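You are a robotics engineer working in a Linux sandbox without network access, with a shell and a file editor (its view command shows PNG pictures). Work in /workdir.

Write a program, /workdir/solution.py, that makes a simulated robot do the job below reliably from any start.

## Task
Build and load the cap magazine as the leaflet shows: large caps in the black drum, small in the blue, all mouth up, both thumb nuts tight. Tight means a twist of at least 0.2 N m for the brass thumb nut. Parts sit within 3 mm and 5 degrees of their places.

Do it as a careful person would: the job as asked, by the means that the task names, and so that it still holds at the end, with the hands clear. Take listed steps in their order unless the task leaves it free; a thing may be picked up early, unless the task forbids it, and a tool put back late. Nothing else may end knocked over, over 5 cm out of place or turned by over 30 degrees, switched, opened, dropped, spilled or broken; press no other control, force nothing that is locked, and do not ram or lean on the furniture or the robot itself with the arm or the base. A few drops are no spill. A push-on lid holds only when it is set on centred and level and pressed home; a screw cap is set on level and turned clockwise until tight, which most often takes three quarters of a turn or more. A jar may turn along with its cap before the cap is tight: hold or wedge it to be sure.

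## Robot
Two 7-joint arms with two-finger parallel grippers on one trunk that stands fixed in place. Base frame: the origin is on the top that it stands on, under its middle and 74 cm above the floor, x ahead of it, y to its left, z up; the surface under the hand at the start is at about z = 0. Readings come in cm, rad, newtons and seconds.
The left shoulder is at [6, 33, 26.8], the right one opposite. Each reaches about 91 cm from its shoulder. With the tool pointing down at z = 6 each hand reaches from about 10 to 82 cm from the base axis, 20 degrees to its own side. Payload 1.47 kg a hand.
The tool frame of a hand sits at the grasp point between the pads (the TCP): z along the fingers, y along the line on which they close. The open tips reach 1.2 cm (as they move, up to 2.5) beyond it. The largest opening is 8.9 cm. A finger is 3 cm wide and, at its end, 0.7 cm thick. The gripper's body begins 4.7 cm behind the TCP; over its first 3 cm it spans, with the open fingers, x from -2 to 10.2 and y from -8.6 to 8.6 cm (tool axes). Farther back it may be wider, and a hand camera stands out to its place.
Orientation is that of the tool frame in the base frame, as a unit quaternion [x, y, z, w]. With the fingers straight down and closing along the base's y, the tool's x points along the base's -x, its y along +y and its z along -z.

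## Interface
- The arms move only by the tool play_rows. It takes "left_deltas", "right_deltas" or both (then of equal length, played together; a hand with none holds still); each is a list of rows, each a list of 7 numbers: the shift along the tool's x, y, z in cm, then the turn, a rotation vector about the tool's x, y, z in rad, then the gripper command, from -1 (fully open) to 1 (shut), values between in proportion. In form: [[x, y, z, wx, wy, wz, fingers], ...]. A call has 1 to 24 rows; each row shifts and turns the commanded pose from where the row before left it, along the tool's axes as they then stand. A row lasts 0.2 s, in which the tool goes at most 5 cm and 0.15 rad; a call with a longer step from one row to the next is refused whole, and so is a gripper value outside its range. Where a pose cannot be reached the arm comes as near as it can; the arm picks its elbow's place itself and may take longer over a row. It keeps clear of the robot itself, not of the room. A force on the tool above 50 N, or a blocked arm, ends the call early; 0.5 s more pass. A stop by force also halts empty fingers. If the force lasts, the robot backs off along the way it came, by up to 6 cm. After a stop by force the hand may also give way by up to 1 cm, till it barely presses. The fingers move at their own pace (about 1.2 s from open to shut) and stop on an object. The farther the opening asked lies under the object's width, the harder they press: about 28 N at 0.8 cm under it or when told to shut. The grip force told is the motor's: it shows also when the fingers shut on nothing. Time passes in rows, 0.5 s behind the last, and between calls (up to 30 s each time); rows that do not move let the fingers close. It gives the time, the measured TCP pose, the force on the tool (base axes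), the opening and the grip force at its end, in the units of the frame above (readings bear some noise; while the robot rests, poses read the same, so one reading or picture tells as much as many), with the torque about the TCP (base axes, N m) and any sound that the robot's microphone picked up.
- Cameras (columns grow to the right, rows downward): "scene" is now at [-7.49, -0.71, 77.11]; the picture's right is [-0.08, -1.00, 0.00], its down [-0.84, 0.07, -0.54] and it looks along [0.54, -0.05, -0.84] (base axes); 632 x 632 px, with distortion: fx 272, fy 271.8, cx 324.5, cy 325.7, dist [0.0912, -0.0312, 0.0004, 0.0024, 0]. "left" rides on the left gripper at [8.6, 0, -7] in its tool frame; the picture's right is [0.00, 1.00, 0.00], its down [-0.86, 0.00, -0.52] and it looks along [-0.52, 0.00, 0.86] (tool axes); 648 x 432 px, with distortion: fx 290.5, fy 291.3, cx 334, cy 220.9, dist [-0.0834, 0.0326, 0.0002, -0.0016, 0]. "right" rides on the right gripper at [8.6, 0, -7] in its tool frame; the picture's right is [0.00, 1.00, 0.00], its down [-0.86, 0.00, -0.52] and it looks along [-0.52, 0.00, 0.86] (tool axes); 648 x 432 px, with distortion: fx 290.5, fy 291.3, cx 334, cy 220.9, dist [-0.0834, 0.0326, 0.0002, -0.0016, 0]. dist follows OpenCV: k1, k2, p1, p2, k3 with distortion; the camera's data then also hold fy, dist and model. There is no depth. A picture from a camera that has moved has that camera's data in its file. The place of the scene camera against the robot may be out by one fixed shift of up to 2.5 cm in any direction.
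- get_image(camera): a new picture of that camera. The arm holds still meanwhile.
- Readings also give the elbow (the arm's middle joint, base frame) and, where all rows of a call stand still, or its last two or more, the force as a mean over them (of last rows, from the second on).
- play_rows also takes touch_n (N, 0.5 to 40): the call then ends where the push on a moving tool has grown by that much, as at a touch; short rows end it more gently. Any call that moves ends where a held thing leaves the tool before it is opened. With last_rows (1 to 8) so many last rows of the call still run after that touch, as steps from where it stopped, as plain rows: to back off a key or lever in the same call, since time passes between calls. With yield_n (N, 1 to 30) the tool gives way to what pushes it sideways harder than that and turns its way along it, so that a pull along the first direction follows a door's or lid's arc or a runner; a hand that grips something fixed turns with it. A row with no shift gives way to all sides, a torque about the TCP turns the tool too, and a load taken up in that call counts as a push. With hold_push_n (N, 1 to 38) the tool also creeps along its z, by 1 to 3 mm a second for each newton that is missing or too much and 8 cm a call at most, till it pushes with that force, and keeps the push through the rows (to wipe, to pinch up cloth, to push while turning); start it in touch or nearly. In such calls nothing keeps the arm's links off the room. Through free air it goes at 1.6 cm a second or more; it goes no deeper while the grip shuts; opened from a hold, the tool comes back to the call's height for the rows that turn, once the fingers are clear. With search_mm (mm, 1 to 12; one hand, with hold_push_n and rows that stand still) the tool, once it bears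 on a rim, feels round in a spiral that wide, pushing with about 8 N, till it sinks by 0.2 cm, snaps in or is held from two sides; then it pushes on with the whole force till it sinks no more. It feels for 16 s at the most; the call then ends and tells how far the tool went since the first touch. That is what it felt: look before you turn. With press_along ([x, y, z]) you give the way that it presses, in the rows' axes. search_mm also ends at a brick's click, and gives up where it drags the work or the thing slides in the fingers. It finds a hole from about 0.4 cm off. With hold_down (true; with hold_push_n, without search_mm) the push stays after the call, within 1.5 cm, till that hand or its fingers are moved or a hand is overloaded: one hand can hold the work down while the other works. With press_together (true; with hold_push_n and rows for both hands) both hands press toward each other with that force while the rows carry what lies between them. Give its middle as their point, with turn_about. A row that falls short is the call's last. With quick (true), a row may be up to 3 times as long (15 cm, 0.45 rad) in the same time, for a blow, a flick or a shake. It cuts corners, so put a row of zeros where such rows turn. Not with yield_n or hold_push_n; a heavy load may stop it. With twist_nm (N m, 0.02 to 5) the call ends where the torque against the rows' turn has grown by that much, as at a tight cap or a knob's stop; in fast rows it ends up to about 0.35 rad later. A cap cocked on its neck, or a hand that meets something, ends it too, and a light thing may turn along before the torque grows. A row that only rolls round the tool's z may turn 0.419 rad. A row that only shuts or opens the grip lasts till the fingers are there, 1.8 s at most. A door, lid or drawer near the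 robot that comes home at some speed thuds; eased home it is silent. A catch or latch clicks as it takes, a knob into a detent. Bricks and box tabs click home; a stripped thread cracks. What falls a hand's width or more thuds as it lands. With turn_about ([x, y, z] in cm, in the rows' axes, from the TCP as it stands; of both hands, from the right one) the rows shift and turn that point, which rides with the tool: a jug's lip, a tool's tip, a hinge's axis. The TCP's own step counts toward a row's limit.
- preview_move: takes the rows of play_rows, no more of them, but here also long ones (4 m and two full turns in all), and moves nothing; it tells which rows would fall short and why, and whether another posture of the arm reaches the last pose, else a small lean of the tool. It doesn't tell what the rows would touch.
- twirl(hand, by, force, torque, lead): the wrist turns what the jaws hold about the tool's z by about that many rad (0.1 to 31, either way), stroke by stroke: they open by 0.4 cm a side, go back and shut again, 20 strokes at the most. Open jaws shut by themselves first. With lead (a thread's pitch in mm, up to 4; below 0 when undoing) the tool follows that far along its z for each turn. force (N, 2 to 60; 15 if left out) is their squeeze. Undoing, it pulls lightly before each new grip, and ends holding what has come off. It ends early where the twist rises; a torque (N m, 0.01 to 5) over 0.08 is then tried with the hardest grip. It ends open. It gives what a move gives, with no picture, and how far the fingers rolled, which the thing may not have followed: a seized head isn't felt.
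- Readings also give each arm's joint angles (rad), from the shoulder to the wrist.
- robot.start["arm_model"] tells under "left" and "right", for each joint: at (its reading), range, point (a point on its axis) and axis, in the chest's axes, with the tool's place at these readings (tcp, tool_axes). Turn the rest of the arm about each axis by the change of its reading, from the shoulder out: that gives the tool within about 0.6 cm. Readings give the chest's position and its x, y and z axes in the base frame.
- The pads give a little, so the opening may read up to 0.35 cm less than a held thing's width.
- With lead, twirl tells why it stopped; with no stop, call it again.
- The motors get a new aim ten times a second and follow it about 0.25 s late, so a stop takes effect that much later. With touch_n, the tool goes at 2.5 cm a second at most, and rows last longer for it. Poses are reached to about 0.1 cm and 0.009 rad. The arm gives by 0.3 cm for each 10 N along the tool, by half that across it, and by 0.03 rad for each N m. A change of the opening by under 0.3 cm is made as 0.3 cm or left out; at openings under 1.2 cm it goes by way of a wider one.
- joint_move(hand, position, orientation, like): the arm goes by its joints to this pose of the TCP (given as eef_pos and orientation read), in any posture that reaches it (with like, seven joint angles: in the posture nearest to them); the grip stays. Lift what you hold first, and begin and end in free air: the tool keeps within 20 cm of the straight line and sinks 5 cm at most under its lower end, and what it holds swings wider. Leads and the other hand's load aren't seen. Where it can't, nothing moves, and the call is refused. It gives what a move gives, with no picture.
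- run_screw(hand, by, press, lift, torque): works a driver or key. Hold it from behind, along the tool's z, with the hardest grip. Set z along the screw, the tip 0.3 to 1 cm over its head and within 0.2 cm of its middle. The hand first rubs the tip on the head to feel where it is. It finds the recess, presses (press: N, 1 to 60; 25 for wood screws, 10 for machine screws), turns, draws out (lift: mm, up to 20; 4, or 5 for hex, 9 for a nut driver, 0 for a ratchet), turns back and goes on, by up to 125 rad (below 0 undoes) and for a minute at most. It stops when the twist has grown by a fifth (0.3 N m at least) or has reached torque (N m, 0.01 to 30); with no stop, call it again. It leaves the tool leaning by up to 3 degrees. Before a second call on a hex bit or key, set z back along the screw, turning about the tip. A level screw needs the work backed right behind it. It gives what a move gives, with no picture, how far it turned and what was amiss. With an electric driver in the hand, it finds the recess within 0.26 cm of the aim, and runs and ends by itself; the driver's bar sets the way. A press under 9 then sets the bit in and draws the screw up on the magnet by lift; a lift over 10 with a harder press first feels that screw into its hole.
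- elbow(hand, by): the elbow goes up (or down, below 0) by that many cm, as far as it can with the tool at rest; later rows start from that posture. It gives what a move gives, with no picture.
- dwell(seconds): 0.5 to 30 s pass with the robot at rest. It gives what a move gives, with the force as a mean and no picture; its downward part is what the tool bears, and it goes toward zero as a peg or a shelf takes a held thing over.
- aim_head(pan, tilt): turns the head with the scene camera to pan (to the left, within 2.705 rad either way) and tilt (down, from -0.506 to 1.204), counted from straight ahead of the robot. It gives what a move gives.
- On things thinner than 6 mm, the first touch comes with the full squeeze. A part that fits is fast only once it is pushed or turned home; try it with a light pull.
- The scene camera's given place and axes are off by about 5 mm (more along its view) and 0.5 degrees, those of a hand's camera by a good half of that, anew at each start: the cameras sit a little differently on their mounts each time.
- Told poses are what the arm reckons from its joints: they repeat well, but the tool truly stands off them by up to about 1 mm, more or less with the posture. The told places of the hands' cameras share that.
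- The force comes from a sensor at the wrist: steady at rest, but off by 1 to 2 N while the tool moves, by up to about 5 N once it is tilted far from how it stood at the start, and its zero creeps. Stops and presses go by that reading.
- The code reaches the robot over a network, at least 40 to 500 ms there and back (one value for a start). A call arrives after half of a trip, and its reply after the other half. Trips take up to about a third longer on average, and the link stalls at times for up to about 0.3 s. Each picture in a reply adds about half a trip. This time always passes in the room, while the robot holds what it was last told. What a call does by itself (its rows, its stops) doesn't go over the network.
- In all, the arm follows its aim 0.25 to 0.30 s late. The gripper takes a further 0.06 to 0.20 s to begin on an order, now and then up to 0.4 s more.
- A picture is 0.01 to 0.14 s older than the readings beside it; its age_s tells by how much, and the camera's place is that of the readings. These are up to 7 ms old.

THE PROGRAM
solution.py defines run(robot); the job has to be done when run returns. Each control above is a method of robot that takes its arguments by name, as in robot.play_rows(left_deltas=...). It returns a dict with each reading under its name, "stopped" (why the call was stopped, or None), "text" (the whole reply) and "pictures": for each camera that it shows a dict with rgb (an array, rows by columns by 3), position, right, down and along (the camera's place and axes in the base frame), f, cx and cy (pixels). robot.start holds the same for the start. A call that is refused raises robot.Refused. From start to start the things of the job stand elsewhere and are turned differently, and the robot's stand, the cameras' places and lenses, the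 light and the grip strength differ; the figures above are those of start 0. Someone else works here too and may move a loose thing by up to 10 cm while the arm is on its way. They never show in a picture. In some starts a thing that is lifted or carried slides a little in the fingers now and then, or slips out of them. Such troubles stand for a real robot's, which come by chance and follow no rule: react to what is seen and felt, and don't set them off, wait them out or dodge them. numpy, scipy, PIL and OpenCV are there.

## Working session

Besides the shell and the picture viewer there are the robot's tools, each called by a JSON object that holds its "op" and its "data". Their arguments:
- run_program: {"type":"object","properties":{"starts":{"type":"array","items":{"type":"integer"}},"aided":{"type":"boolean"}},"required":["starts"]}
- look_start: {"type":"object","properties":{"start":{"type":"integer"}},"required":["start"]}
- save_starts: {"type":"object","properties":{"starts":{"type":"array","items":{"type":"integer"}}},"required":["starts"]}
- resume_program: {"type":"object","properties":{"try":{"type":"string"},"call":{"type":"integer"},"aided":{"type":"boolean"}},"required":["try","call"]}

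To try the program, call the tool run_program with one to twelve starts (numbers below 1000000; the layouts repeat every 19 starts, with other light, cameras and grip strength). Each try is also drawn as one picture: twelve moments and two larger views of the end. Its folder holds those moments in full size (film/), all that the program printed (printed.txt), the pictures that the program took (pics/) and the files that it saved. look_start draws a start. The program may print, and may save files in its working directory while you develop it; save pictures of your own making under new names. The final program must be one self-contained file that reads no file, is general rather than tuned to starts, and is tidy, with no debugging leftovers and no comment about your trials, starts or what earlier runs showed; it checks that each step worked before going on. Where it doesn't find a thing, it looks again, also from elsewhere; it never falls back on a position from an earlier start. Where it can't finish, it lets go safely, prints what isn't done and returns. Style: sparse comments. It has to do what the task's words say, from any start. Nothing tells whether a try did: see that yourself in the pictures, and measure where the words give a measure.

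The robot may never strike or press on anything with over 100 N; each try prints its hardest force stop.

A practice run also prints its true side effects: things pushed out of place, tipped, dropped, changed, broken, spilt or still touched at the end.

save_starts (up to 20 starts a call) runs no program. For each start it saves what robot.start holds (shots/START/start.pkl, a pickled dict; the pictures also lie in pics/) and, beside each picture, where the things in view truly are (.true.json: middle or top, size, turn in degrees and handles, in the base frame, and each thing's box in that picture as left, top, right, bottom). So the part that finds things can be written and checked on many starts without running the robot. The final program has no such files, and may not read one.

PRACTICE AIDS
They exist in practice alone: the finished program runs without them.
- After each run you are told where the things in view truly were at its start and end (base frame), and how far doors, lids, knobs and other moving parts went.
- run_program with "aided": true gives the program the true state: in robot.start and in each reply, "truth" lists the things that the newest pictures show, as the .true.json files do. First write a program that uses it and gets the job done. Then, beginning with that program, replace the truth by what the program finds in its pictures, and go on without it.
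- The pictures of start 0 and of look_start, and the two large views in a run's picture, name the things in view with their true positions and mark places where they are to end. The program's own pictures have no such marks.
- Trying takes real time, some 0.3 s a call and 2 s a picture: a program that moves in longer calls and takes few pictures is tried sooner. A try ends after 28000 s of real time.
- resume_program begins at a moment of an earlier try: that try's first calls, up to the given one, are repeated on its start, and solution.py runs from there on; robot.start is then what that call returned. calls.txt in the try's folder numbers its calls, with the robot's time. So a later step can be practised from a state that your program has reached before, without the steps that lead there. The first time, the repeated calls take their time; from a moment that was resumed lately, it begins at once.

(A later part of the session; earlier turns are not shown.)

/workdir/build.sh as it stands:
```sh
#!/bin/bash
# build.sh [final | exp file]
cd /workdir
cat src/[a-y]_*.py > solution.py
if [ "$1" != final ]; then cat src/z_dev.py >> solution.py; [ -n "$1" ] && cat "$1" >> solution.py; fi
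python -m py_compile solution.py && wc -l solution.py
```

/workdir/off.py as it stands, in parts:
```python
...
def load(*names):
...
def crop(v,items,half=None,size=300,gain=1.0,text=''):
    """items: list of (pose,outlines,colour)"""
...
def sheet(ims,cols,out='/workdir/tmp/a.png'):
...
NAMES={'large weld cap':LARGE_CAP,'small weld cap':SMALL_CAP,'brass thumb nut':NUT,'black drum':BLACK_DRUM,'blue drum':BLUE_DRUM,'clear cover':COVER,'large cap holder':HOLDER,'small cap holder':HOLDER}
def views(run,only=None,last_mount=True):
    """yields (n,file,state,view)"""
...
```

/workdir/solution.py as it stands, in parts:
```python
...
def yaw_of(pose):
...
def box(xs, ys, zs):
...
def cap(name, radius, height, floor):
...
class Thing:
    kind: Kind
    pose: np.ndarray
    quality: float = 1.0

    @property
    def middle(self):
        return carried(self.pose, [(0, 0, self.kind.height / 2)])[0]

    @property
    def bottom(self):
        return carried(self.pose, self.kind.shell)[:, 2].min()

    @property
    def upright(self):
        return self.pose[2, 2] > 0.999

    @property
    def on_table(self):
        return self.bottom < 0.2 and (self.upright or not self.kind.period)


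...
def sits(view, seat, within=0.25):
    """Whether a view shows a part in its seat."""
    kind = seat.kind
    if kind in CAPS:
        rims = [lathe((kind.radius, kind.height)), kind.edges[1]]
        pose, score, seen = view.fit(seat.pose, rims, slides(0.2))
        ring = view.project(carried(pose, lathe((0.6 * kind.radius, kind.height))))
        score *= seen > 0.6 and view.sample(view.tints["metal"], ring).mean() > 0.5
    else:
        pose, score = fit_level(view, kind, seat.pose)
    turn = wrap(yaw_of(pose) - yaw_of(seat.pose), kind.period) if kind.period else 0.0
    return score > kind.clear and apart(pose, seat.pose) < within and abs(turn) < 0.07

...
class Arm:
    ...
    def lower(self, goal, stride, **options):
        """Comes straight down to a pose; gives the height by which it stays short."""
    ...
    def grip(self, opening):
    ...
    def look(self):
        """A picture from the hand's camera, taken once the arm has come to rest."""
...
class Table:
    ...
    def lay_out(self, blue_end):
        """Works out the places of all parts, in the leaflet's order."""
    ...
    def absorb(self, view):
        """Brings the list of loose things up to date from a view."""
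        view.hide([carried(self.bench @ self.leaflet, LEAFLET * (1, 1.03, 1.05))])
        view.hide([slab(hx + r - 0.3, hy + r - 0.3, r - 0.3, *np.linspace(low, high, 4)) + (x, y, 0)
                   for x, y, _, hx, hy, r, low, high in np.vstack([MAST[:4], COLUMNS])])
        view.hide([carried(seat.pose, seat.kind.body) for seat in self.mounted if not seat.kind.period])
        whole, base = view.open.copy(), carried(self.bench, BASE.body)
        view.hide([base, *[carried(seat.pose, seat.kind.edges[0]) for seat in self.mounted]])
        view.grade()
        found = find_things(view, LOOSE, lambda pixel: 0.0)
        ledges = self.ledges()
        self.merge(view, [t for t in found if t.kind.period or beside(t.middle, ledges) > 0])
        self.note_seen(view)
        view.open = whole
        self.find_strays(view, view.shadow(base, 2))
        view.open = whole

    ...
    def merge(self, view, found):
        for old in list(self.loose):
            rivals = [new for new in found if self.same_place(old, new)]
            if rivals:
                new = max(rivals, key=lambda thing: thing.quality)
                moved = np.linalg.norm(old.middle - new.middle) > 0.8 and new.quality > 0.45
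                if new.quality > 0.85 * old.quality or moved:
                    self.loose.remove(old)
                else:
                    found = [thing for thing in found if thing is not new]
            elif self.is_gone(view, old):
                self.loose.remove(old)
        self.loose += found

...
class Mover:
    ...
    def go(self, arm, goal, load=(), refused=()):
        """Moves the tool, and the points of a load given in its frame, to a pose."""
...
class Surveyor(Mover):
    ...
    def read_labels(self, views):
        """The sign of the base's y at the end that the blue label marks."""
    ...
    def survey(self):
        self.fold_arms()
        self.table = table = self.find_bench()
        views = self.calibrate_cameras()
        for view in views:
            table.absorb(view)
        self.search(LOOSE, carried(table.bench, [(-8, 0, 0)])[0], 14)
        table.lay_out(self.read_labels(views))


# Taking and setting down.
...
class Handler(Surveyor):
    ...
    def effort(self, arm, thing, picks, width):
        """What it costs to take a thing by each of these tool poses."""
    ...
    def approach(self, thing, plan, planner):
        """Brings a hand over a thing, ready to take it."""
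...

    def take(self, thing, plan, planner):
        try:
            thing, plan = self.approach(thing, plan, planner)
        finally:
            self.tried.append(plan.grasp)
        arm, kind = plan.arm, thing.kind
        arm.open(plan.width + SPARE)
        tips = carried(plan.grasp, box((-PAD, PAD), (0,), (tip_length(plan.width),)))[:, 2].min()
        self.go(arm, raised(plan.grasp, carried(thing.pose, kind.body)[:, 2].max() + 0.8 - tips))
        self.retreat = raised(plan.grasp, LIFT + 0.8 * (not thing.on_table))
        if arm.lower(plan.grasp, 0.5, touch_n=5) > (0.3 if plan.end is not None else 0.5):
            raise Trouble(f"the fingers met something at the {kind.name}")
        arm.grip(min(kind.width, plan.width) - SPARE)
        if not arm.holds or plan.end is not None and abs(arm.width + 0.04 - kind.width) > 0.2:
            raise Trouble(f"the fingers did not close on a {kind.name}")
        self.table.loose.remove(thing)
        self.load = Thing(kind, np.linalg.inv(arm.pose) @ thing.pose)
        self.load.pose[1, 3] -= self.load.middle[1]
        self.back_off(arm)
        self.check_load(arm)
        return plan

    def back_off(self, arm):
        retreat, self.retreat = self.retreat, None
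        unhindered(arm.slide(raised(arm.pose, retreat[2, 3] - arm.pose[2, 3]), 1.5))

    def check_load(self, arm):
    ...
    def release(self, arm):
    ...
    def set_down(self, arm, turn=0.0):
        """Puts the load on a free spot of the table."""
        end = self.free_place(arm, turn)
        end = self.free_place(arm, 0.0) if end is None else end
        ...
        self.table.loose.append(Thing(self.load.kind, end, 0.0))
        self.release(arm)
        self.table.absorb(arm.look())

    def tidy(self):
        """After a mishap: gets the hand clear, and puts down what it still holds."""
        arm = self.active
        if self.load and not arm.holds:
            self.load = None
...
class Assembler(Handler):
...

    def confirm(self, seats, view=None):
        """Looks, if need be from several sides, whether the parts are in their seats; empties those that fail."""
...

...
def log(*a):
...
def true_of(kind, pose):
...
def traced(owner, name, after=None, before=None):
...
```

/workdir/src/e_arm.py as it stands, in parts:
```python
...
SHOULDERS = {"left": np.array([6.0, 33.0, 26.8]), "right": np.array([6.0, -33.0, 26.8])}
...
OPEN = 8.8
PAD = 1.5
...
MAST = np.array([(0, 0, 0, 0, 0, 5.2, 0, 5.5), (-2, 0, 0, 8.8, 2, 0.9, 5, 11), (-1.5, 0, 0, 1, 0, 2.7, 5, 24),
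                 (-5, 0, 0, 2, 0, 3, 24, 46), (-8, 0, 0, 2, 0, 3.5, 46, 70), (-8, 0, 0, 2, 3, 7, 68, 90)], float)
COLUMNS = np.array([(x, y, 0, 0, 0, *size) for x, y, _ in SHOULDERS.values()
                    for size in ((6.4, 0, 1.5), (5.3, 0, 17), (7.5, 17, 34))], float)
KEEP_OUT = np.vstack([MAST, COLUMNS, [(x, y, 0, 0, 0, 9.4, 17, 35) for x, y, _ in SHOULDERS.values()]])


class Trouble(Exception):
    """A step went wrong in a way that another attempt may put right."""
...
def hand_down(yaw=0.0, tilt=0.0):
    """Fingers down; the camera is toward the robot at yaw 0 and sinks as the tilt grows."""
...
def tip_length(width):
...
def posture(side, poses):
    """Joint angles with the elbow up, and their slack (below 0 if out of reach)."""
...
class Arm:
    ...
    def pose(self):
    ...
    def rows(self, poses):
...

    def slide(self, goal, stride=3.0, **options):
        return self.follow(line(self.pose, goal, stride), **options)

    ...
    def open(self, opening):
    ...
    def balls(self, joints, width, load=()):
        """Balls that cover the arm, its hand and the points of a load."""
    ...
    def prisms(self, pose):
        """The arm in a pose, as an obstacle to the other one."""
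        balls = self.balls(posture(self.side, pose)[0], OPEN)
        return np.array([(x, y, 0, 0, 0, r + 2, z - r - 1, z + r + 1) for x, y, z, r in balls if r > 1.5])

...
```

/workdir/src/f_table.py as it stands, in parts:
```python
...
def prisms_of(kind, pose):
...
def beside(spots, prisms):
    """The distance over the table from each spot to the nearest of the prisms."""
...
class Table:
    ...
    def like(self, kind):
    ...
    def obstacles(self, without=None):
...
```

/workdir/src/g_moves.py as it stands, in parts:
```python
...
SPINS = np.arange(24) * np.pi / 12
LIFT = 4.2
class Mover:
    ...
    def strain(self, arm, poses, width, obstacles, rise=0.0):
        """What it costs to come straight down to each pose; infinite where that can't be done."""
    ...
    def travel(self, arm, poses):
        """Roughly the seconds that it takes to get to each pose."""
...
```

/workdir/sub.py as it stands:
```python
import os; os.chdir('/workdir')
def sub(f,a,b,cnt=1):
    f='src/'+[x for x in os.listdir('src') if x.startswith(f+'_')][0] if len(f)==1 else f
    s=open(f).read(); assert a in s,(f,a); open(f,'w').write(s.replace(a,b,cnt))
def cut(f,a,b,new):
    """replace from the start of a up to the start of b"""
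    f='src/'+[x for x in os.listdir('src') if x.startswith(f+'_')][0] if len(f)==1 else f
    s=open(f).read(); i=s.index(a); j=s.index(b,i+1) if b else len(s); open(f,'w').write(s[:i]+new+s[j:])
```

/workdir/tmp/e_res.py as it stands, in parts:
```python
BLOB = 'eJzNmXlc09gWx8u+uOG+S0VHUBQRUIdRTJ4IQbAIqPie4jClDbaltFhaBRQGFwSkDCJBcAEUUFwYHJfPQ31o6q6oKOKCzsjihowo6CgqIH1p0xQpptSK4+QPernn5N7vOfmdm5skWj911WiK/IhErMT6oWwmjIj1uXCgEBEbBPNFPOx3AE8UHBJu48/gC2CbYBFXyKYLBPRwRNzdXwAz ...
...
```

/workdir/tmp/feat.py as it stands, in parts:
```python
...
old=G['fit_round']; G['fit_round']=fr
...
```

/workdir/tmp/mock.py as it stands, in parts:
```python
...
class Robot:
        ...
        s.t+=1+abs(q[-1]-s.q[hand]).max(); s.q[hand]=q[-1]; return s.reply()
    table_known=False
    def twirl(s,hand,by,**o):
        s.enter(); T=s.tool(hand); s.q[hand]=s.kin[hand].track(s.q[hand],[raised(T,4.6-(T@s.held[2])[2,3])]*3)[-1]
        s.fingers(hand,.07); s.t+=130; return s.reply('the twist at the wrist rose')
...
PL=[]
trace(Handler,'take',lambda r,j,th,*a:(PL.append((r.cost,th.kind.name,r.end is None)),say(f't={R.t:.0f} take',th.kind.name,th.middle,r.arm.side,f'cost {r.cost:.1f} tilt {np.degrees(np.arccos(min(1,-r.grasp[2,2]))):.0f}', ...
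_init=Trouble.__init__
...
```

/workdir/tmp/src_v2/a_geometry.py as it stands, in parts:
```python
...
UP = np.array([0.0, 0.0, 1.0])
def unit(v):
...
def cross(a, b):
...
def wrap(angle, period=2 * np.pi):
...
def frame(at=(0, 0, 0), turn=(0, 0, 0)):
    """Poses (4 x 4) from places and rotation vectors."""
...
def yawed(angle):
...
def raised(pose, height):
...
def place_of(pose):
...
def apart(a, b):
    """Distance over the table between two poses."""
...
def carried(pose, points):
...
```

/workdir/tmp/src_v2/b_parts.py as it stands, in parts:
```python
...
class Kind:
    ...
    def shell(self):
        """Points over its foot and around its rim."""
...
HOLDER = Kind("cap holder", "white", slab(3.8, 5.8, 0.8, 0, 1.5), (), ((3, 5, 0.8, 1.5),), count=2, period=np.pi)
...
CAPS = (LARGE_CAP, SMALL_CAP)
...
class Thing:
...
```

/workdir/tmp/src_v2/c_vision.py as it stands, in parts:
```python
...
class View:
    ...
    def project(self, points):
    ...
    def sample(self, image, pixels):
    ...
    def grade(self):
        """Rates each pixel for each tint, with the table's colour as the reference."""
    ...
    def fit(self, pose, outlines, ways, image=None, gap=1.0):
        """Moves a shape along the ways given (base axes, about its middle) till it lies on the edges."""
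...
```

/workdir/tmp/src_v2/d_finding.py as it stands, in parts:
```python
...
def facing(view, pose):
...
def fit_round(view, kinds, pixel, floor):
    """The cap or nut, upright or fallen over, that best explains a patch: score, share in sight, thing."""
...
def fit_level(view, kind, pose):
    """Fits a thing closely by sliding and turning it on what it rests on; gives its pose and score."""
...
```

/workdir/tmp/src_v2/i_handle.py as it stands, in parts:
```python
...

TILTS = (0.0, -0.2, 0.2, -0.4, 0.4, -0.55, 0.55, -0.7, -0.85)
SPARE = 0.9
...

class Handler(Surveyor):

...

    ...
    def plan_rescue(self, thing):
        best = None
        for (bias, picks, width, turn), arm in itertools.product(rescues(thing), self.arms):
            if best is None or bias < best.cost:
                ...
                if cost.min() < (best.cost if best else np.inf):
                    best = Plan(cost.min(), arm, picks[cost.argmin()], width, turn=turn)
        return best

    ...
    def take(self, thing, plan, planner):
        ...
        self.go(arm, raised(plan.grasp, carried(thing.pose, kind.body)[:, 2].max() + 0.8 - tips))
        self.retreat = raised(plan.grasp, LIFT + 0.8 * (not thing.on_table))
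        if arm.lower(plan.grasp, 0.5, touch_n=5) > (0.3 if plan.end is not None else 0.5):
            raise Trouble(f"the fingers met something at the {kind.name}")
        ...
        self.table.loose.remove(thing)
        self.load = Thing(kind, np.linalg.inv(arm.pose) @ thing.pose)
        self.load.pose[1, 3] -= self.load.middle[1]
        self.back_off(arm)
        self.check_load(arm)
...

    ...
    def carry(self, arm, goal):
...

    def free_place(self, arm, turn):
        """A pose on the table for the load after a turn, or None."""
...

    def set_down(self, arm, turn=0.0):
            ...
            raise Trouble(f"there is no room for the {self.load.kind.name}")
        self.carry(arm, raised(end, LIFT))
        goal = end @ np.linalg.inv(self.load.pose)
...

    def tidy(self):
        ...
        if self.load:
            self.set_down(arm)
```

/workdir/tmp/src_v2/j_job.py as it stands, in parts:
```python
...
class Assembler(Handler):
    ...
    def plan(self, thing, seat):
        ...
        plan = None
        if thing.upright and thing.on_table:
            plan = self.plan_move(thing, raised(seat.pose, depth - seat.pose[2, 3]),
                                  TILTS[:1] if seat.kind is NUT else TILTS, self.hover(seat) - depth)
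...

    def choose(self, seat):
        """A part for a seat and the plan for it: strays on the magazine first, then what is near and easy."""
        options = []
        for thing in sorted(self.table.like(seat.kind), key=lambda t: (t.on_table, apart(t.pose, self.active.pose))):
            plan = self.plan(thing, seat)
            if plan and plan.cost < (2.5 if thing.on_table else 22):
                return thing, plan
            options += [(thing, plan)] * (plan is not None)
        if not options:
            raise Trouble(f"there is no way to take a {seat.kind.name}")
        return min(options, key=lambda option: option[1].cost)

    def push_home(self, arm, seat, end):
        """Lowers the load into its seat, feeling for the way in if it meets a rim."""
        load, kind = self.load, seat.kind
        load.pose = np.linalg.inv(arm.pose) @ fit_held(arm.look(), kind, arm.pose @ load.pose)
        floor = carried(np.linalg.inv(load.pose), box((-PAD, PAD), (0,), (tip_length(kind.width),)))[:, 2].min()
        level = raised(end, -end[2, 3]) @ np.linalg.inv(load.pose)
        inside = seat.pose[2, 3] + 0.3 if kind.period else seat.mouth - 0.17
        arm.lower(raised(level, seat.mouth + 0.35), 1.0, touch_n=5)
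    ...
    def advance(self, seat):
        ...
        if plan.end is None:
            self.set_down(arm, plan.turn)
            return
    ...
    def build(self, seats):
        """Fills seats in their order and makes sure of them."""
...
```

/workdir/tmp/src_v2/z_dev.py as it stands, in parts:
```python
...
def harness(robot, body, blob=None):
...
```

```bash
cd /workdir && python - <<'EOF'
from sub import *
sub('e','''KEEP_OUT = np.vstack([MAST, COLUMNS, [(x, y, 0, 0, 0, 9.4, 17, 35) for x, y, _ in SHOULDERS.values()]])
''','''KEEP_OUT = np.vstack([MAST, COLUMNS, [(x, y, 0, 0, 0, 7.2, 0, 3) for x, y, _ in SHOULDERS.values()]])
''')
sub('e','''        balls = self.balls(posture(self.side, pose)[0], OPEN)
''','''        balls = [*self.balls(posture(self.side, pose)[0], OPEN), (*SHOULDERS[self.side], 7.5)]
''')
sub('e','''    def slide(self, goal, stride''','''    def reaches(self, goal):
        """Whether the robot will let the tool go straight to a pose."""
        preview = self.robot.preview_move(**{self.side + "_deltas": self.rows(goal[None])})
        return "fall short" not in preview["text"]

    def slide(self, goal, stride''')
cut('i','TILTS = (','class Handler','''TILTS = (0.0, -0.2, 0.2, -0.4, 0.4, -0.55, 0.55, -0.7, 0.7, -0.85)
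SPARE = 0.9
# On a lying part's footing: the grip from which a quarter turn stands it up.
STAND_UP = frame((0.55, 0, 0.1)) @ hand_down(0.0, -1.08) @ frame((PAD, 0, -tip_length(0)))


def grasps(floor, width, tilt, shift=0.0, bite=0.25):
    """Tool poses over the origin, one for each spin: the tips are lowest at floor, and bite higher at the origin."""
    offset = shift + np.sign(tilt) * max(0.0, PAD - bite / max(np.tan(abs(tilt)), 0.01))
    height = floor + (PAD - abs(offset)) * np.sin(abs(tilt))
    return frame(height * UP) @ hand_down(SPINS, tilt) @ frame((-offset, 0, -tip_length(width)))


def footing(kind, poses, level=0.0):
    """Level frames under the middle of a part, with x the way that it leans."""
    middles = carried(poses, [(0, 0, kind.height / 2)])[..., 0, :]
    return frame(middles * (1, 1, 0) + level * UP) @ yawed(np.arctan2(poses[..., 1, 2], poses[..., 0, 2]))


def rescues(thing):
    """Ways to take a thing that can't go straight to its seat: cost, tool poses, width."""
    kind, rise = thing.kind, thing.pose[2, 2]
    if kind.period:
        for tilt in TILTS:
            yield 5 + 4 * abs(tilt), thing.pose @ grasps(kind.floor, kind.width, tilt), kind.width
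        return
    foot, middle = footing(kind, thing.pose, thing.bottom), thing.middle[2] - thing.bottom
    floors, turns = (max(0.15, middle - 0.8), middle - 0.3, middle + 0.25), [(slice(None), 0.0)]
    if abs(rise) < 0.5:
        yield 1, (foot @ STAND_UP)[None], kind.width
        floors, turns = floors[:2], [(sorted({k, 12 - k, 12 + k, -k % 24}), SPINS[k]) for k in (0, 6, 2, 4)]
    stances = [(0.0, shift) for shift in (0.0, -0.8, 0.8, -1.15, 1.15)] + [(tilt, 0.0) for tilt in TILTS[1:]]
    for floor, (spins, turn), (tilt, shift) in itertools.product(floors, turns, stances):
        width = kind.width * np.cos(turn) + kind.height * np.sin(turn)
        width += (rise > 0.5) * kind.height / 2 * np.sqrt(max(0.0, 1 - rise ** 2))
        cost = 8 + 6 * floor + 2 * abs(tilt) + abs(shift) + np.sin(turn) + 3 * np.sin(2 * turn)
        poses = foot @ grasps(floor, width, tilt, shift, 0.9 if rise > 0.5 else 0.25)[spins]
        yield cost + 6 * (rise < -0.5 and -0.8 < tilt < 0.5), poses, width


def squeezed(kind, pose, width):
    """A part's pose in the tool frame once the pads have centred it and, by its sides, turned it into their plane."""
    middle, axis = Thing(kind, pose).middle, pose[:3, 2]
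    normal = cross(axis, unit(axis * (1, 0, 1)))
    turn = unit(normal) * np.arcsin(min(1.0, abs(axis[1]))) * (abs(width - kind.width) < 0.2)
    return frame(middle * (1, 0, 1), turn) @ frame(-middle) @ pose


@dataclass(eq=False)
class Plan:
    cost: float
    arm: Arm
    grasp: np.ndarray
    width: float
    end: np.ndarray = None      # the thing's pose in its seat; without one it goes to a free spot


''')
sub('i','''        for (bias, picks, width, turn), arm in itertools.product(rescues(thing), self.arms):''','''        for (bias, picks, width), arm in itertools.product(rescues(thing), self.arms):''')
sub('i','''picks[cost.argmin()], width, turn=turn)''','''picks[cost.argmin()], width)''')
sub('i','''        self.retreat = raised(plan.grasp, LIFT + 0.8 * (not thing.on_table))
''','''        if not arm.reaches(plan.grasp):
            raise Trouble(f"the {kind.name} is too near the robot")
        self.retreat = raised(plan.grasp, LIFT + 0.8 * (not thing.on_table))
''')
sub('i','''        self.load = Thing(kind, np.linalg.inv(arm.pose) @ thing.pose)
        self.load.pose[1, 3] -= self.load.middle[1]
''','''        self.load = Thing(kind, squeezed(kind, np.linalg.inv(arm.pose) @ thing.pose, arm.width))
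''')
cut('i','    def free_place','        self.carry(arm, raised(end, LIFT))','''    def free_place(self, arm, tilt):
        """A pose on the table for the load with the tool at a tilt, or None; lying, it must be fit to be stood up."""
        kind, table = self.load.kind, self.table
        held = Thing(kind, hand_down(0.0, tilt) @ self.load.pose)
        rest = frame(-held.middle * (1, 1, 0) - held.bottom * UP) @ held.pose
        spots = table.spots[table.bare & (apart(frame(table.spots), table.bench) < 36)]
        spots = spots[beside(spots, table.obstacles()) > kind.solids[0][2] + 2]
        ends = (frame(spots)[:, None] @ yawed(SPINS) @ rest).reshape(-1, 4, 4)
        tools, onward = ends @ np.linalg.inv(self.load.pose), footing(kind, ends) @ STAND_UP
        lying = abs(rest[2, 2]) < 0.5
        cost = 0.3 * self.travel(arm, tools) + 0.05 * apart(ends, table.bench)
        cost[posture(arm.side, tools)[1] < 0] = np.inf
        if lying:
            cost += 9 * (np.max([posture(side, onward)[1] for side in SHOULDERS], axis=0) < 0.4)
        for tried in self.tried:
            cost += 2 * (apart(ends, tried) < 3)
        best = np.argsort(cost)[:500]
        room = beside(carried(ends[best], kind.shell[::3]), table.obstacles()).min(-1, initial=99)
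        cost = cost[best] + self.strain(arm, tools[best], arm.width + SPARE, self.obstacles(arm), LIFT)
        cost += np.where(room > 1, 6 / np.maximum(room, 1), np.inf)
        if lying:
            cost += np.min([np.minimum(12, self.strain(hand, onward[best], 4.0, self.obstacles(hand), LIFT)
                                       + 2 * (hand is not arm)) for hand in self.arms], axis=0)
        return ends[best[cost.argmin()]] if np.isfinite(cost).any() else None

    def set_down(self, arm):
        """Puts the load on a free spot of the table: upright if the grip allows that, or else lying."""
        x, y, z = self.load.pose[:3, 2]
        upright, present = np.arctan2(-x, -z), np.arcsin(-arm.pose[2, 0])
        tilts = (upright, wrap(upright + np.pi / 2, np.pi), present) if abs(y) < 0.2 else (present,)
        places = (self.free_place(arm, tilt) for tilt in tilts if abs(tilt) < 1.2)
        end = next((place for place in places if place is not None), None)
        if end is None:
            raise Trouble(f"there is no room for the {self.load.kind.name}")
''')
sub('j','self.set_down(arm, plan.turn)','self.set_down(arm)')
sub('j','''        if thing.upright and thing.on_table:
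            plan = self.plan_move''','''        if thing.kind is seat.kind and thing.upright and thing.on_table:
            plan = self.plan_move''')
cut('j','    def choose','    def push_home','''    def choose(self, seat):
        """A part for a seat and its plan: strays on the magazine first, then the near and easy, then what hems in."""
        parts = sorted(self.table.like(seat.kind), key=lambda t: (t.on_table, apart(t.pose, self.active.pose)))
        options = []
        for thing in parts:
            plan = self.plan(thing, seat)
            if plan and plan.cost < (2.5 if thing.on_table else 22):
                return thing, plan
            options += [(thing, plan)] * (plan is not None)
        if options:
            return min(options, key=lambda option: option[1].cost)
        for reach, thing, other in itertools.product((1.5, 3.5), parts, self.table.loose):
            if other.kind not in (HOLDER, seat.kind) and beside(thing.middle, prisms_of(other.kind, other.pose)) < reach:
                plan = self.plan(other, seat)
                if plan:
                    return other, plan
        raise Trouble(f"there is no way to take a {seat.kind.name}")

''')
sub('z','''"RESCUE %.2f w %.2f" % (r.turn, r.width)'''.replace('"',"'"),"""'RESCUE w %.2f' % r.width""")
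EOF
python - <<'EOF'
s=open('/workdir/tmp/mock.py').read()
s=s.replace("'RESCUE %.1f'%r.turn","'RESCUE %.1f'%r.width").replace("    table_known=False\n","    table_known=False\n    def preview_move(s,**k): s.t+=.4; return dict(text='ok')\n")
open('/workdir/tmp/mock.py','w').write(s)
EOF
(python tmp/mock.py 12 0 0 v | tail -22) & (python tmp/mock.py 15 0.25 0 v | tail -50 > tmp/o2); wait; cat tmp/o2
```

```text
t=56 take black drum [18.6  2.7  1.3] right cost 0.9 tilt 11 
t=75 take blue drum [ 36.3 -22.    1.3] right cost 0.3 tilt 0 
t=96 take large cap [36.5 17.   1. ] right cost 0.0 tilt 0 
t=114 take large cap [41.4 14.   1. ] right cost 1.0 tilt 0 
t=132 take large cap [33.9 20.4  1. ] right cost 0.9 tilt 0 
t=151 take large cap [24.2 29.9  1. ] right cost 2.6 tilt 23 
t=178 take large cap [ 6.7 10.6  1. ] left cost 2.4 tilt 32 
t=200 take large cap [ 0.5 12.3  1. ] left cost 4.6 tilt 40 
t=219 take small cap [ 21.5 -16.    0.8] left cost 1.4 tilt 11 
t=238 take small cap [17.9 -5.9  0.8] left cost 1.2 tilt 11 
t=255 take small cap [19.3 -9.6  0.8] left cost 0.9 tilt 11 
t=271 take small cap [ 17.9 -13.5   0.8] left cost 2.1 tilt 23 
t=290 take small cap [ 45.5 -25.2   0.8] left cost 0.9 tilt 0 
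   trouble: joint_move was refused: no way
t=320 take small cap [  2.6 -24.5   0.8] right cost 23.2 tilt 32 RESCUE 1.3
t=342 take small cap [17.03  1.03  0.8 ] right cost 1.3 tilt 11 
t=364 take cover [42.9  -0.5   1.55] right cost 0.0 tilt 0 
t=382 take thumb nut [ 35.31 -33.87   0.9 ] right cost 0.4 tilt 0 
t=529 take thumb nut [12.6 -7.7  0.9] right cost 3.3 tilt 0 
12 OK   t=676 think=41 calls=276 takes=18 rescues=1 maxcost=23.2 {} [] drops 0
t=226 take large cap [40.99 19.09  1.  ] right cost 0.9 tilt 0 
t=245 take large cap [15.7 28.5  1. ] right cost 2.9 tilt 40 
t=271 take large cap [ 5.8 12.2  1. ] left cost 2.6 tilt 32 
t=292 take large cap [22.8  7.1  1. ] left cost 4.7 tilt 23 
   DROP large cap [23.99  0.87  2.2 ]
   trouble: the held thing left the tool
t=309 take large cap [23.99  0.87  2.2 ] left cost 11.3 tilt 0 RESCUE 2.0
t=332 take large cap [ 40.94 -25.91   0.8 ] left cost 1.0 tilt 62 RESCUE 1.6
t=354 take large cap [ 46.94 -25.91   1.  ] left cost 1.6 tilt 11 
t=370 take small cap [ 35.8 -19.1   0.8] left cost 0.1 tilt 0 
   DROP small cap [36.14 -3.74  2.05]
   trouble: the held thing left the tool
t=387 take small cap [36.14 -3.74  2.05] left cost 9.7 tilt 0 RESCUE 1.3
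   DROP small cap [ 33.75 -21.     0.65]
   trouble: the held thing left the tool
t=430 take small cap [ 36.8 -34.    0.8] right cost 0.3 tilt 0 
t=448 take small cap [ 15.5 -16.9   0.8] right cost 1.9 tilt 23 
t=466 take small cap [ 11.4 -15.6   0.8] right cost 1.8 tilt 23 
   DROP small cap [24.08 -1.2   2.05]
   trouble: the small cap has left the fingers
t=488 take small cap [24.08 -1.2   2.05] right cost 10.3 tilt 0 RESCUE 1.3
t=512 take small cap [34.99 19.1   0.65] right cost 1.0 tilt 62 RESCUE 1.3
t=533 take small cap [40.99 19.09  0.8 ] right cost 0.3 tilt 0 
t=552 take small cap [ 16.5 -25.9   0.8] right cost 2.7 tilt 32 
t=571 take small cap [ 33.75 -21.     0.65] right cost 9.3 tilt 0 RESCUE 1.3
t=593 take small cap [ 46.94 -25.91   0.65] right cost 1.3 tilt 62 RESCUE 1.3
t=611 take small cap [ 40.94 -25.91   0.8 ] right cost 0.4 tilt 0 
   DROP small cap [ 35.24 -13.22   2.05]
   trouble: the held thing left the tool
t=628 take small cap [ 35.24 -13.22   2.05] right cost 10.2 tilt 0 RESCUE 1.3
   trouble: joint_move was refused: no way
t=652 take small cap [46.99 13.09  0.65] right cost 1.0 tilt 62 RESCUE 1.3
t=672 take small cap [40.99 19.09  0.8 ] right cost 0.1 tilt 0 
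t=690 take small cap [ 10.1 -25.    0.8] right cost 11.5 tilt 32 RESCUE 1.3
t=705 take small cap [ 10.95 -16.87   0.8 ] right cost 2.3 tilt 23 
   DROP small cap [23.7  -0.58  2.05]
   trouble: the held thing left the tool
t=723 take small cap [23.7  -0.58  2.05] right cost 10.2 tilt 0 RESCUE 1.3
t=746 take small cap [40.99 19.09  0.65] right cost 1.0 tilt 62 RESCUE 1.3
t=768 take small cap [41.   22.09  0.8 ] right cost 0.1 tilt 0 
   DROP small cap [25.13  6.8   2.05]
   trouble: the held thing left the tool
t=784 take small cap [25.13  6.8   2.05] right cost 13.2 tilt 0 RESCUE 1.9
t=800 take small cap [34.99 19.1   0.65] right cost 8.9 tilt 0 RESCUE 1.3
t=819 take small cap [38.   22.1   0.65] right cost 1.0 tilt 62 RESCUE 1.3
t=842 take small cap [38.  25.1  0.8] right cost 0.1 tilt 0 
t=864 take cover [43.9  -4.3   1.55] right cost 0.2 tilt 0 
t=881 take thumb nut [ 21.  -13.    0.9] right cost 0.6 tilt 0 
t=1027 take thumb nut [16.11 -6.55  0.9 ] right cost 0.5 tilt 0 
15 OK   t=1173 think=78 calls=603 takes=43 rescues=17 maxcost=13.2 {'the large cap has left the fingers': 1, 'the small cap has left the fingers': 1} [] drops 10
```

```bash
cd /workdir && (python tmp/mock.py 0,1,2,3,4,5,6,7,8,9 0.25 1 > tmp/m1.txt 2>&1 &) ; cat > tmp/tilt.py <<'EOF'
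import sys; sys.path.insert(0,'/workdir')
from off import *
def fit_leaning(view,kind,pose):
    edges = kind.edges if facing(view, pose) > 0.3 else kind.edges[:1]
    return view.fit(pose,edges,np.diag([.25,.25,0,.35,.35,0])[[0,1,3,4]])
ims=[]; rows=[]
for run in sys.argv[1:]:
  for n,f,s,v in views(run):
    v.grade()
    for t in s['truth'] or []:
        k=NAMES.get(t['name'])
        if k not in CAPS or t['tilt']>60 or t['foot_top_z'][0]>0.2: continue
        c=np.array(t['centre'])
        if np.linalg.norm(c-place_of(v.eye))>19 or v.sample(v.open,v.project(carried(frame(c*(1,1,0)),k.body))).mean()<.8: continue
        sc,seen,th=fit_round(v,[k],v.project(c),0.0)
        p0,s0=fit_level(v,k,th.pose)
        p1,s1,_=fit_leaning(v,k,p0)
        lean=np.degrees(np.arccos(p1[2,2])); rows.append((t['tilt'],np.degrees(np.arccos(p0[2,2])),s0,lean,s1))
        if t['tilt']>3 or lean>8 : ims.append(crop(v,[(p1,k.edges,(0,255,0))],size=180,gain=1.4,text=f"{run} {n} true {t['tilt']}\n{s0:.2f} fit {lean:.0f} {s1:.2f}"))
R=np.array(rows); up=R[R[:,0]<3]
print(len(up),'upright: lean pct',np.percentile(up[:,3],[50,90,97,100]),'gain',np.percentile(up[:,4]-up[:,2],[50,90,97,100]),'level score',np.percentile(up[:,2],[0,3,10,50]))
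print(R[R[:,0]>=3])
sheet(ims[:40],8)
EOF
python tmp/tilt.py 013 012 009
```

```text
48 upright: lean pct [14.63 31.11 33.49 45.66] gain [0.01 0.04 0.05 0.11] level score [0.66 0.69 0.71 0.75]
[[33.    0.    0.72 23.74  0.77]
 [33.    0.    0.7  21.31  0.76]
 [33.    0.    0.72 18.84  0.76]]
```

View /workdir/tmp/a.png

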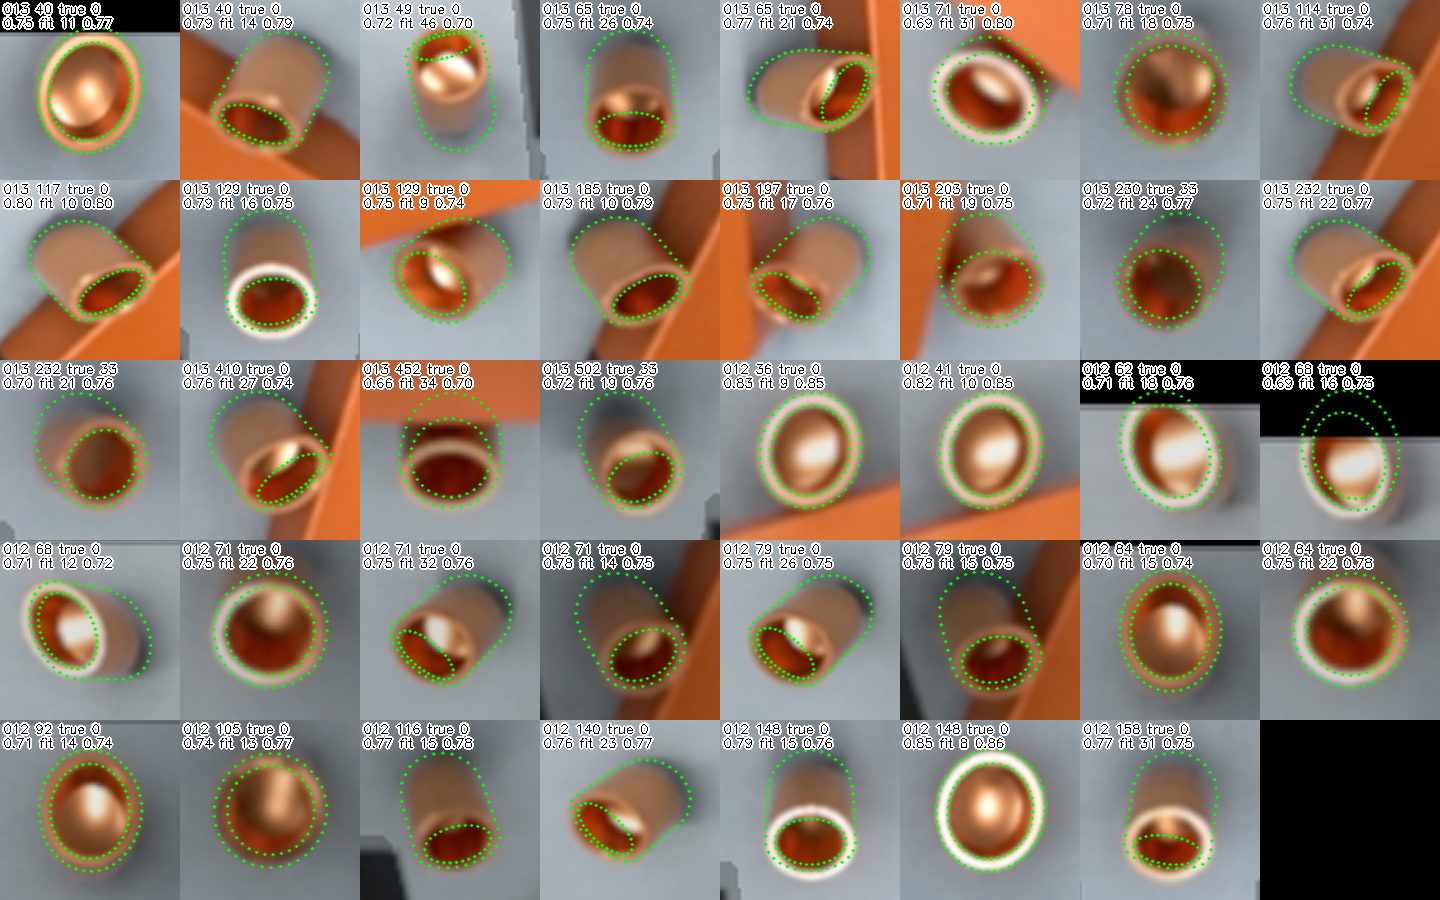

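```bash
cd /workdir && cat tmp/m1.txt; python - <<'EOF'
from sub import *
sub('b','''    quality: float = 1.0

''','''    quality: float = 1.0
    disturbed: bool = True      # it may have been dropped or set down, and so may lean

''')
sub('f','''                if new.quality > 0.85 * old.quality or moved:
                    self.loose.remove(old)
''','''                if new.quality > 0.85 * old.quality or moved:
                    new.disturbed = old.disturbed or moved
                    self.loose.remove(old)
''')
sub('h','''        table.lay_out(self.read_labels(views))''','''        table.lay_out(self.read_labels(views))
        for thing in table.loose:
            thing.disturbed = False''')
cut('i','    def take(','    def back_off','''    def pinch(self, arm, thing, grasp, width):
        """Comes down around a thing and closes the fingers; gives the height by which the hand stayed short."""
        kind = thing.kind
        arm.open(width + SPARE)
        tips = carried(grasp, box((-PAD, PAD), (0,), (tip_length(width),)))[:, 2].min()
        self.go(arm, raised(grasp, carried(thing.pose, kind.body)[:, 2].max() + 0.8 - tips))
        if not arm.reaches(grasp):
            raise Trouble(f"the {kind.name} is too near the robot")
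        self.retreat, thing.disturbed = raised(grasp, LIFT + 0.8 * (not thing.on_table)), True
        short = arm.lower(grasp, 0.5, touch_n=5)
        if short > 0.5:
            raise Trouble(f"the fingers met something at the {kind.name}")
        arm.grip(min(kind.width, width) - SPARE)
        return short

    def steady(self, arm, cap, floor, yaw):
        """Pinches a cap crosswise to a grasp at this yaw and lets go again, which rights it if it leans."""
        width = cap.kind.width + 0.3
        spot = frame(place_of(cap.pose)) @ yawed(yaw)
        picks = np.concatenate([spot @ grasps(floor, width, tilt)[[6, 18]] for tilt in TILTS[:7]])
        cost = self.effort(arm, cap, picks, width) + 4 * abs(picks[:, 2, 0])
        if np.isfinite(cost).any():
            self.pinch(arm, cap, picks[cost.argmin()], width)
            self.release(arm)

    def take(self, thing, plan, planner):
        try:
            thing, plan = self.approach(thing, plan, planner)
        finally:
            self.tried.append(plan.grasp)
        arm, kind = plan.arm, thing.kind
        if plan.end is not None and kind in CAPS and thing.disturbed:
            self.steady(arm, thing, kind.floor, yaw_of(plan.grasp))
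        short = self.pinch(arm, thing, plan.grasp, plan.width)
        if not arm.holds or plan.end is not None and (short > 0.3 or abs(arm.width + 0.04 - kind.width) > 0.2):
            raise Trouble(f"the fingers did not close well on a {kind.name}")
        self.table.loose.remove(thing)
        self.load = Thing(kind, squeezed(kind, np.linalg.inv(arm.pose) @ thing.pose, arm.width))
        self.back_off(arm)
        self.check_load(arm)
        return plan

''')
sub('j','''        self.release(arm)
        self.confirm([seat], arm.look())
''','''        self.release(arm)
        view = arm.look()
        if seat.kind in CAPS and not sits(view, seat):
            self.steady(arm, seat, seat.mouth + 0.15 - seat.pose[2, 3], yaw_of(arm.pose))
            view = arm.look()
        self.confirm([seat], view)
''')
sub('j','''            view.grade()
            seats, view''','''            seats, view''')
sub('d','''    kind = seat.kind
    if kind in CAPS:
''','''    kind = seat.kind
    if kind in CAPS:
        if view.tints is None:
            view.grade()
''')
sub('z','''traced(Handler, 'free_place\'''','''traced(Handler, 'steady', lambda r, j, arm, cap, *a: log('  steadied', true_of(cap.kind, cap.pose)))
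traced(Handler, 'free_place\'''')
EOF
python tmp/mk_resume.py 012 201 > tmp/e_res.py; tail -c 300 tmp/e_res.py; cat runs/013*/solution.py | tail -12 | cut -c1-200
```

```text
0 OK   t=780 think=32 calls=358 takes=25 rescues=4 maxcost=11.5 {} [] drops 5
dtt5I5QBLHa36yFlbIUZqbwR0KNIfjshlXQuBU7Cei2g2LcENbhB0LDPi4wNA66tltux7Oh4CKmNiU+2mNKuoqCx3U4uU2EEKr63xvXdtXggW1N6VbVUUZbn4kK6uTVVh51qEHFy8EIKC0+6HU2uqDeAJqztoVL8yLhYDHWHnl330KoawUYREnqgk/m+ht8wMDaDde7m3Bzb4NholHj1+AUFeioZQuJwWPkCguTqpCviBIZM3hhCLn1C2yYyvMSWvLSltRjSPKRzEbPvU41aIiGDolE4lENv8HuaWmqw=='
    except Exception:
        log(traceback.format_exc()); print(traceback.format_exc()[-600:])
    job.withdraw()
    job.report()
    print('t', P.t, 'troubles', [t[:60] for t in job.troubles][:12])
def run(robot):
    harness(robot, lambda job: job.work())
BLOB = 'eJzNmXlc09gWx8u+uOG+S0VHUBQRUIdRTJ4IQbAIqPie4jClDbaltFhaBRQGFwSkDCJBcAEUUFwYHJfPQ31o6q6oKOKCzsjihowo6CgqIH1p0xQpptSK4+QPernn5N7vOfmdm5skWj911WiK/IhErMT6oWwmjIj1uXCgEBEbBPNFPOx3AE8UHBJu48/gC2Cb
def body(job):
    job.build(job.table.seats[:14]) and job.build(job.table.seats[14:15])
def run(robot):
    harness(robot, body, BLOB)200 left
```

```bash
cd /workdir && cat >> tmp/e_res.py <<'EOF'
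def body(job):
    job.build(job.table.seats[:14]) and job.build(job.table.seats[14:])
def run(robot):
    harness(robot, body, BLOB)
EOF
./build.sh tmp/e_res.py
```

```text
1803 solution.py
```

{"op": "resume_program", "data": {"try": "012_start13", "call": 201, "aided": true}}

```text
start 13: the program ran to its end; ended at 1441 s after 510 calls; force stops 0; side effects: none; picture: runs/017_start13/film.png
truly, at the start (base frame, cm): black drum middle [71.5, -15.4, 1.3], turned -26.0 degrees; large weld cap middle [75.5, 21.6, 1.0], turned 26.0 degrees; large weld cap middle [81.7, -0.9, 1.0], turned 142.0 degrees; large weld cap middle [83.3, 20.4, 1.0], turned -82.0 degrees; large weld cap middle [62.4, 12.9, 1.0], turned -169.0 degrees; large weld cap middle [71.5, -0.7, 1.0], turned -151.0 degrees; large weld cap middle [61.2, 20.0, 1.0], turned -9.0 degrees; blue drum middle [29.0, 24.9, 1.3], turned -88.0 degrees; small weld cap middle [45.0, 10.6, 0.8], turned 56.0 degrees; small weld cap middle [18.9, 6.3, 0.8], turned 48.0 degrees; small weld cap middle [41.1, 10.8, 0.8], turned -49.0 degrees; small weld cap middle [62.0, 7.1, 0.8], turned -126.0 degrees; small weld cap middle [36.4, -16.2, 0.8], turned 11.0 degrees; small weld cap middle [45.1, 16.0, 0.8], turned -175.0 degrees; clear cover middle [52.2, -16.4, 1.6], turned 178.0 degrees; brass thumb nut middle [67.6, 18.8, 0.9], turned 22.0 degrees
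truly, at the end (base frame, cm): black drum middle [57.6, 0.0, 2.7], turned 0.0 degrees; large weld cap middle [59.4, 3.1, 2.7], turned -131.0 degrees; large weld cap middle [55.8, 3.1, 2.7], turned -5.0 degrees; large weld cap middle [59.4, -3.2, 2.7], turned -154.0 degrees; large weld cap middle [55.8, -3.1, 2.7], turned 150.0 degrees; large weld cap middle [61.2, 0.0, 2.7], turned -143.0 degrees; large weld cap middle [54.0, 0.0, 2.7], turned -42.0 degrees; blue drum middle [46.4, 0.0, 2.7], turned -120.0 degrees; small weld cap middle [44.6, 3.1, 2.7], turned 89.0 degrees; small weld cap middle [50.1, 0.0, 2.7], turned 19.0 degrees; small weld cap middle [52.4, -2.7, 2.0], turned 25.0 degrees; small weld cap middle [48.2, -3.2, 2.7], turned -121.0 degrees; small weld cap middle [48.2, 3.1, 2.7], turned 59.0 degrees; small weld cap middle [44.7, -3.1, 2.7], turned -117.0 degrees; clear cover middle [52.2, -16.4, 1.6], turned 178.0 degrees; brass thumb nut middle [70.2, 18.7, 0.9], turned 8.0 degrees
Not mounted: small cap, cover, thumb nut, thumb nut. Last trouble: there is no way to take a small cap.
t 1441.0 troubles ['stopped in row 4 (right hand): the held thing left the tool;', 'there is no way to take the small cap', 'there is no way to take the small cap', 'there is no way to take a small cap', 'there is no way to take a small cap', 'there is no way to take a small cap', 'there is no way to take a small cap', 'there is no way to take a small cap', 'there is no way to take a small cap', 'there is no way to take a small cap', 'there is no way to take a small cap', 'there is no way to take a small cap']
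```

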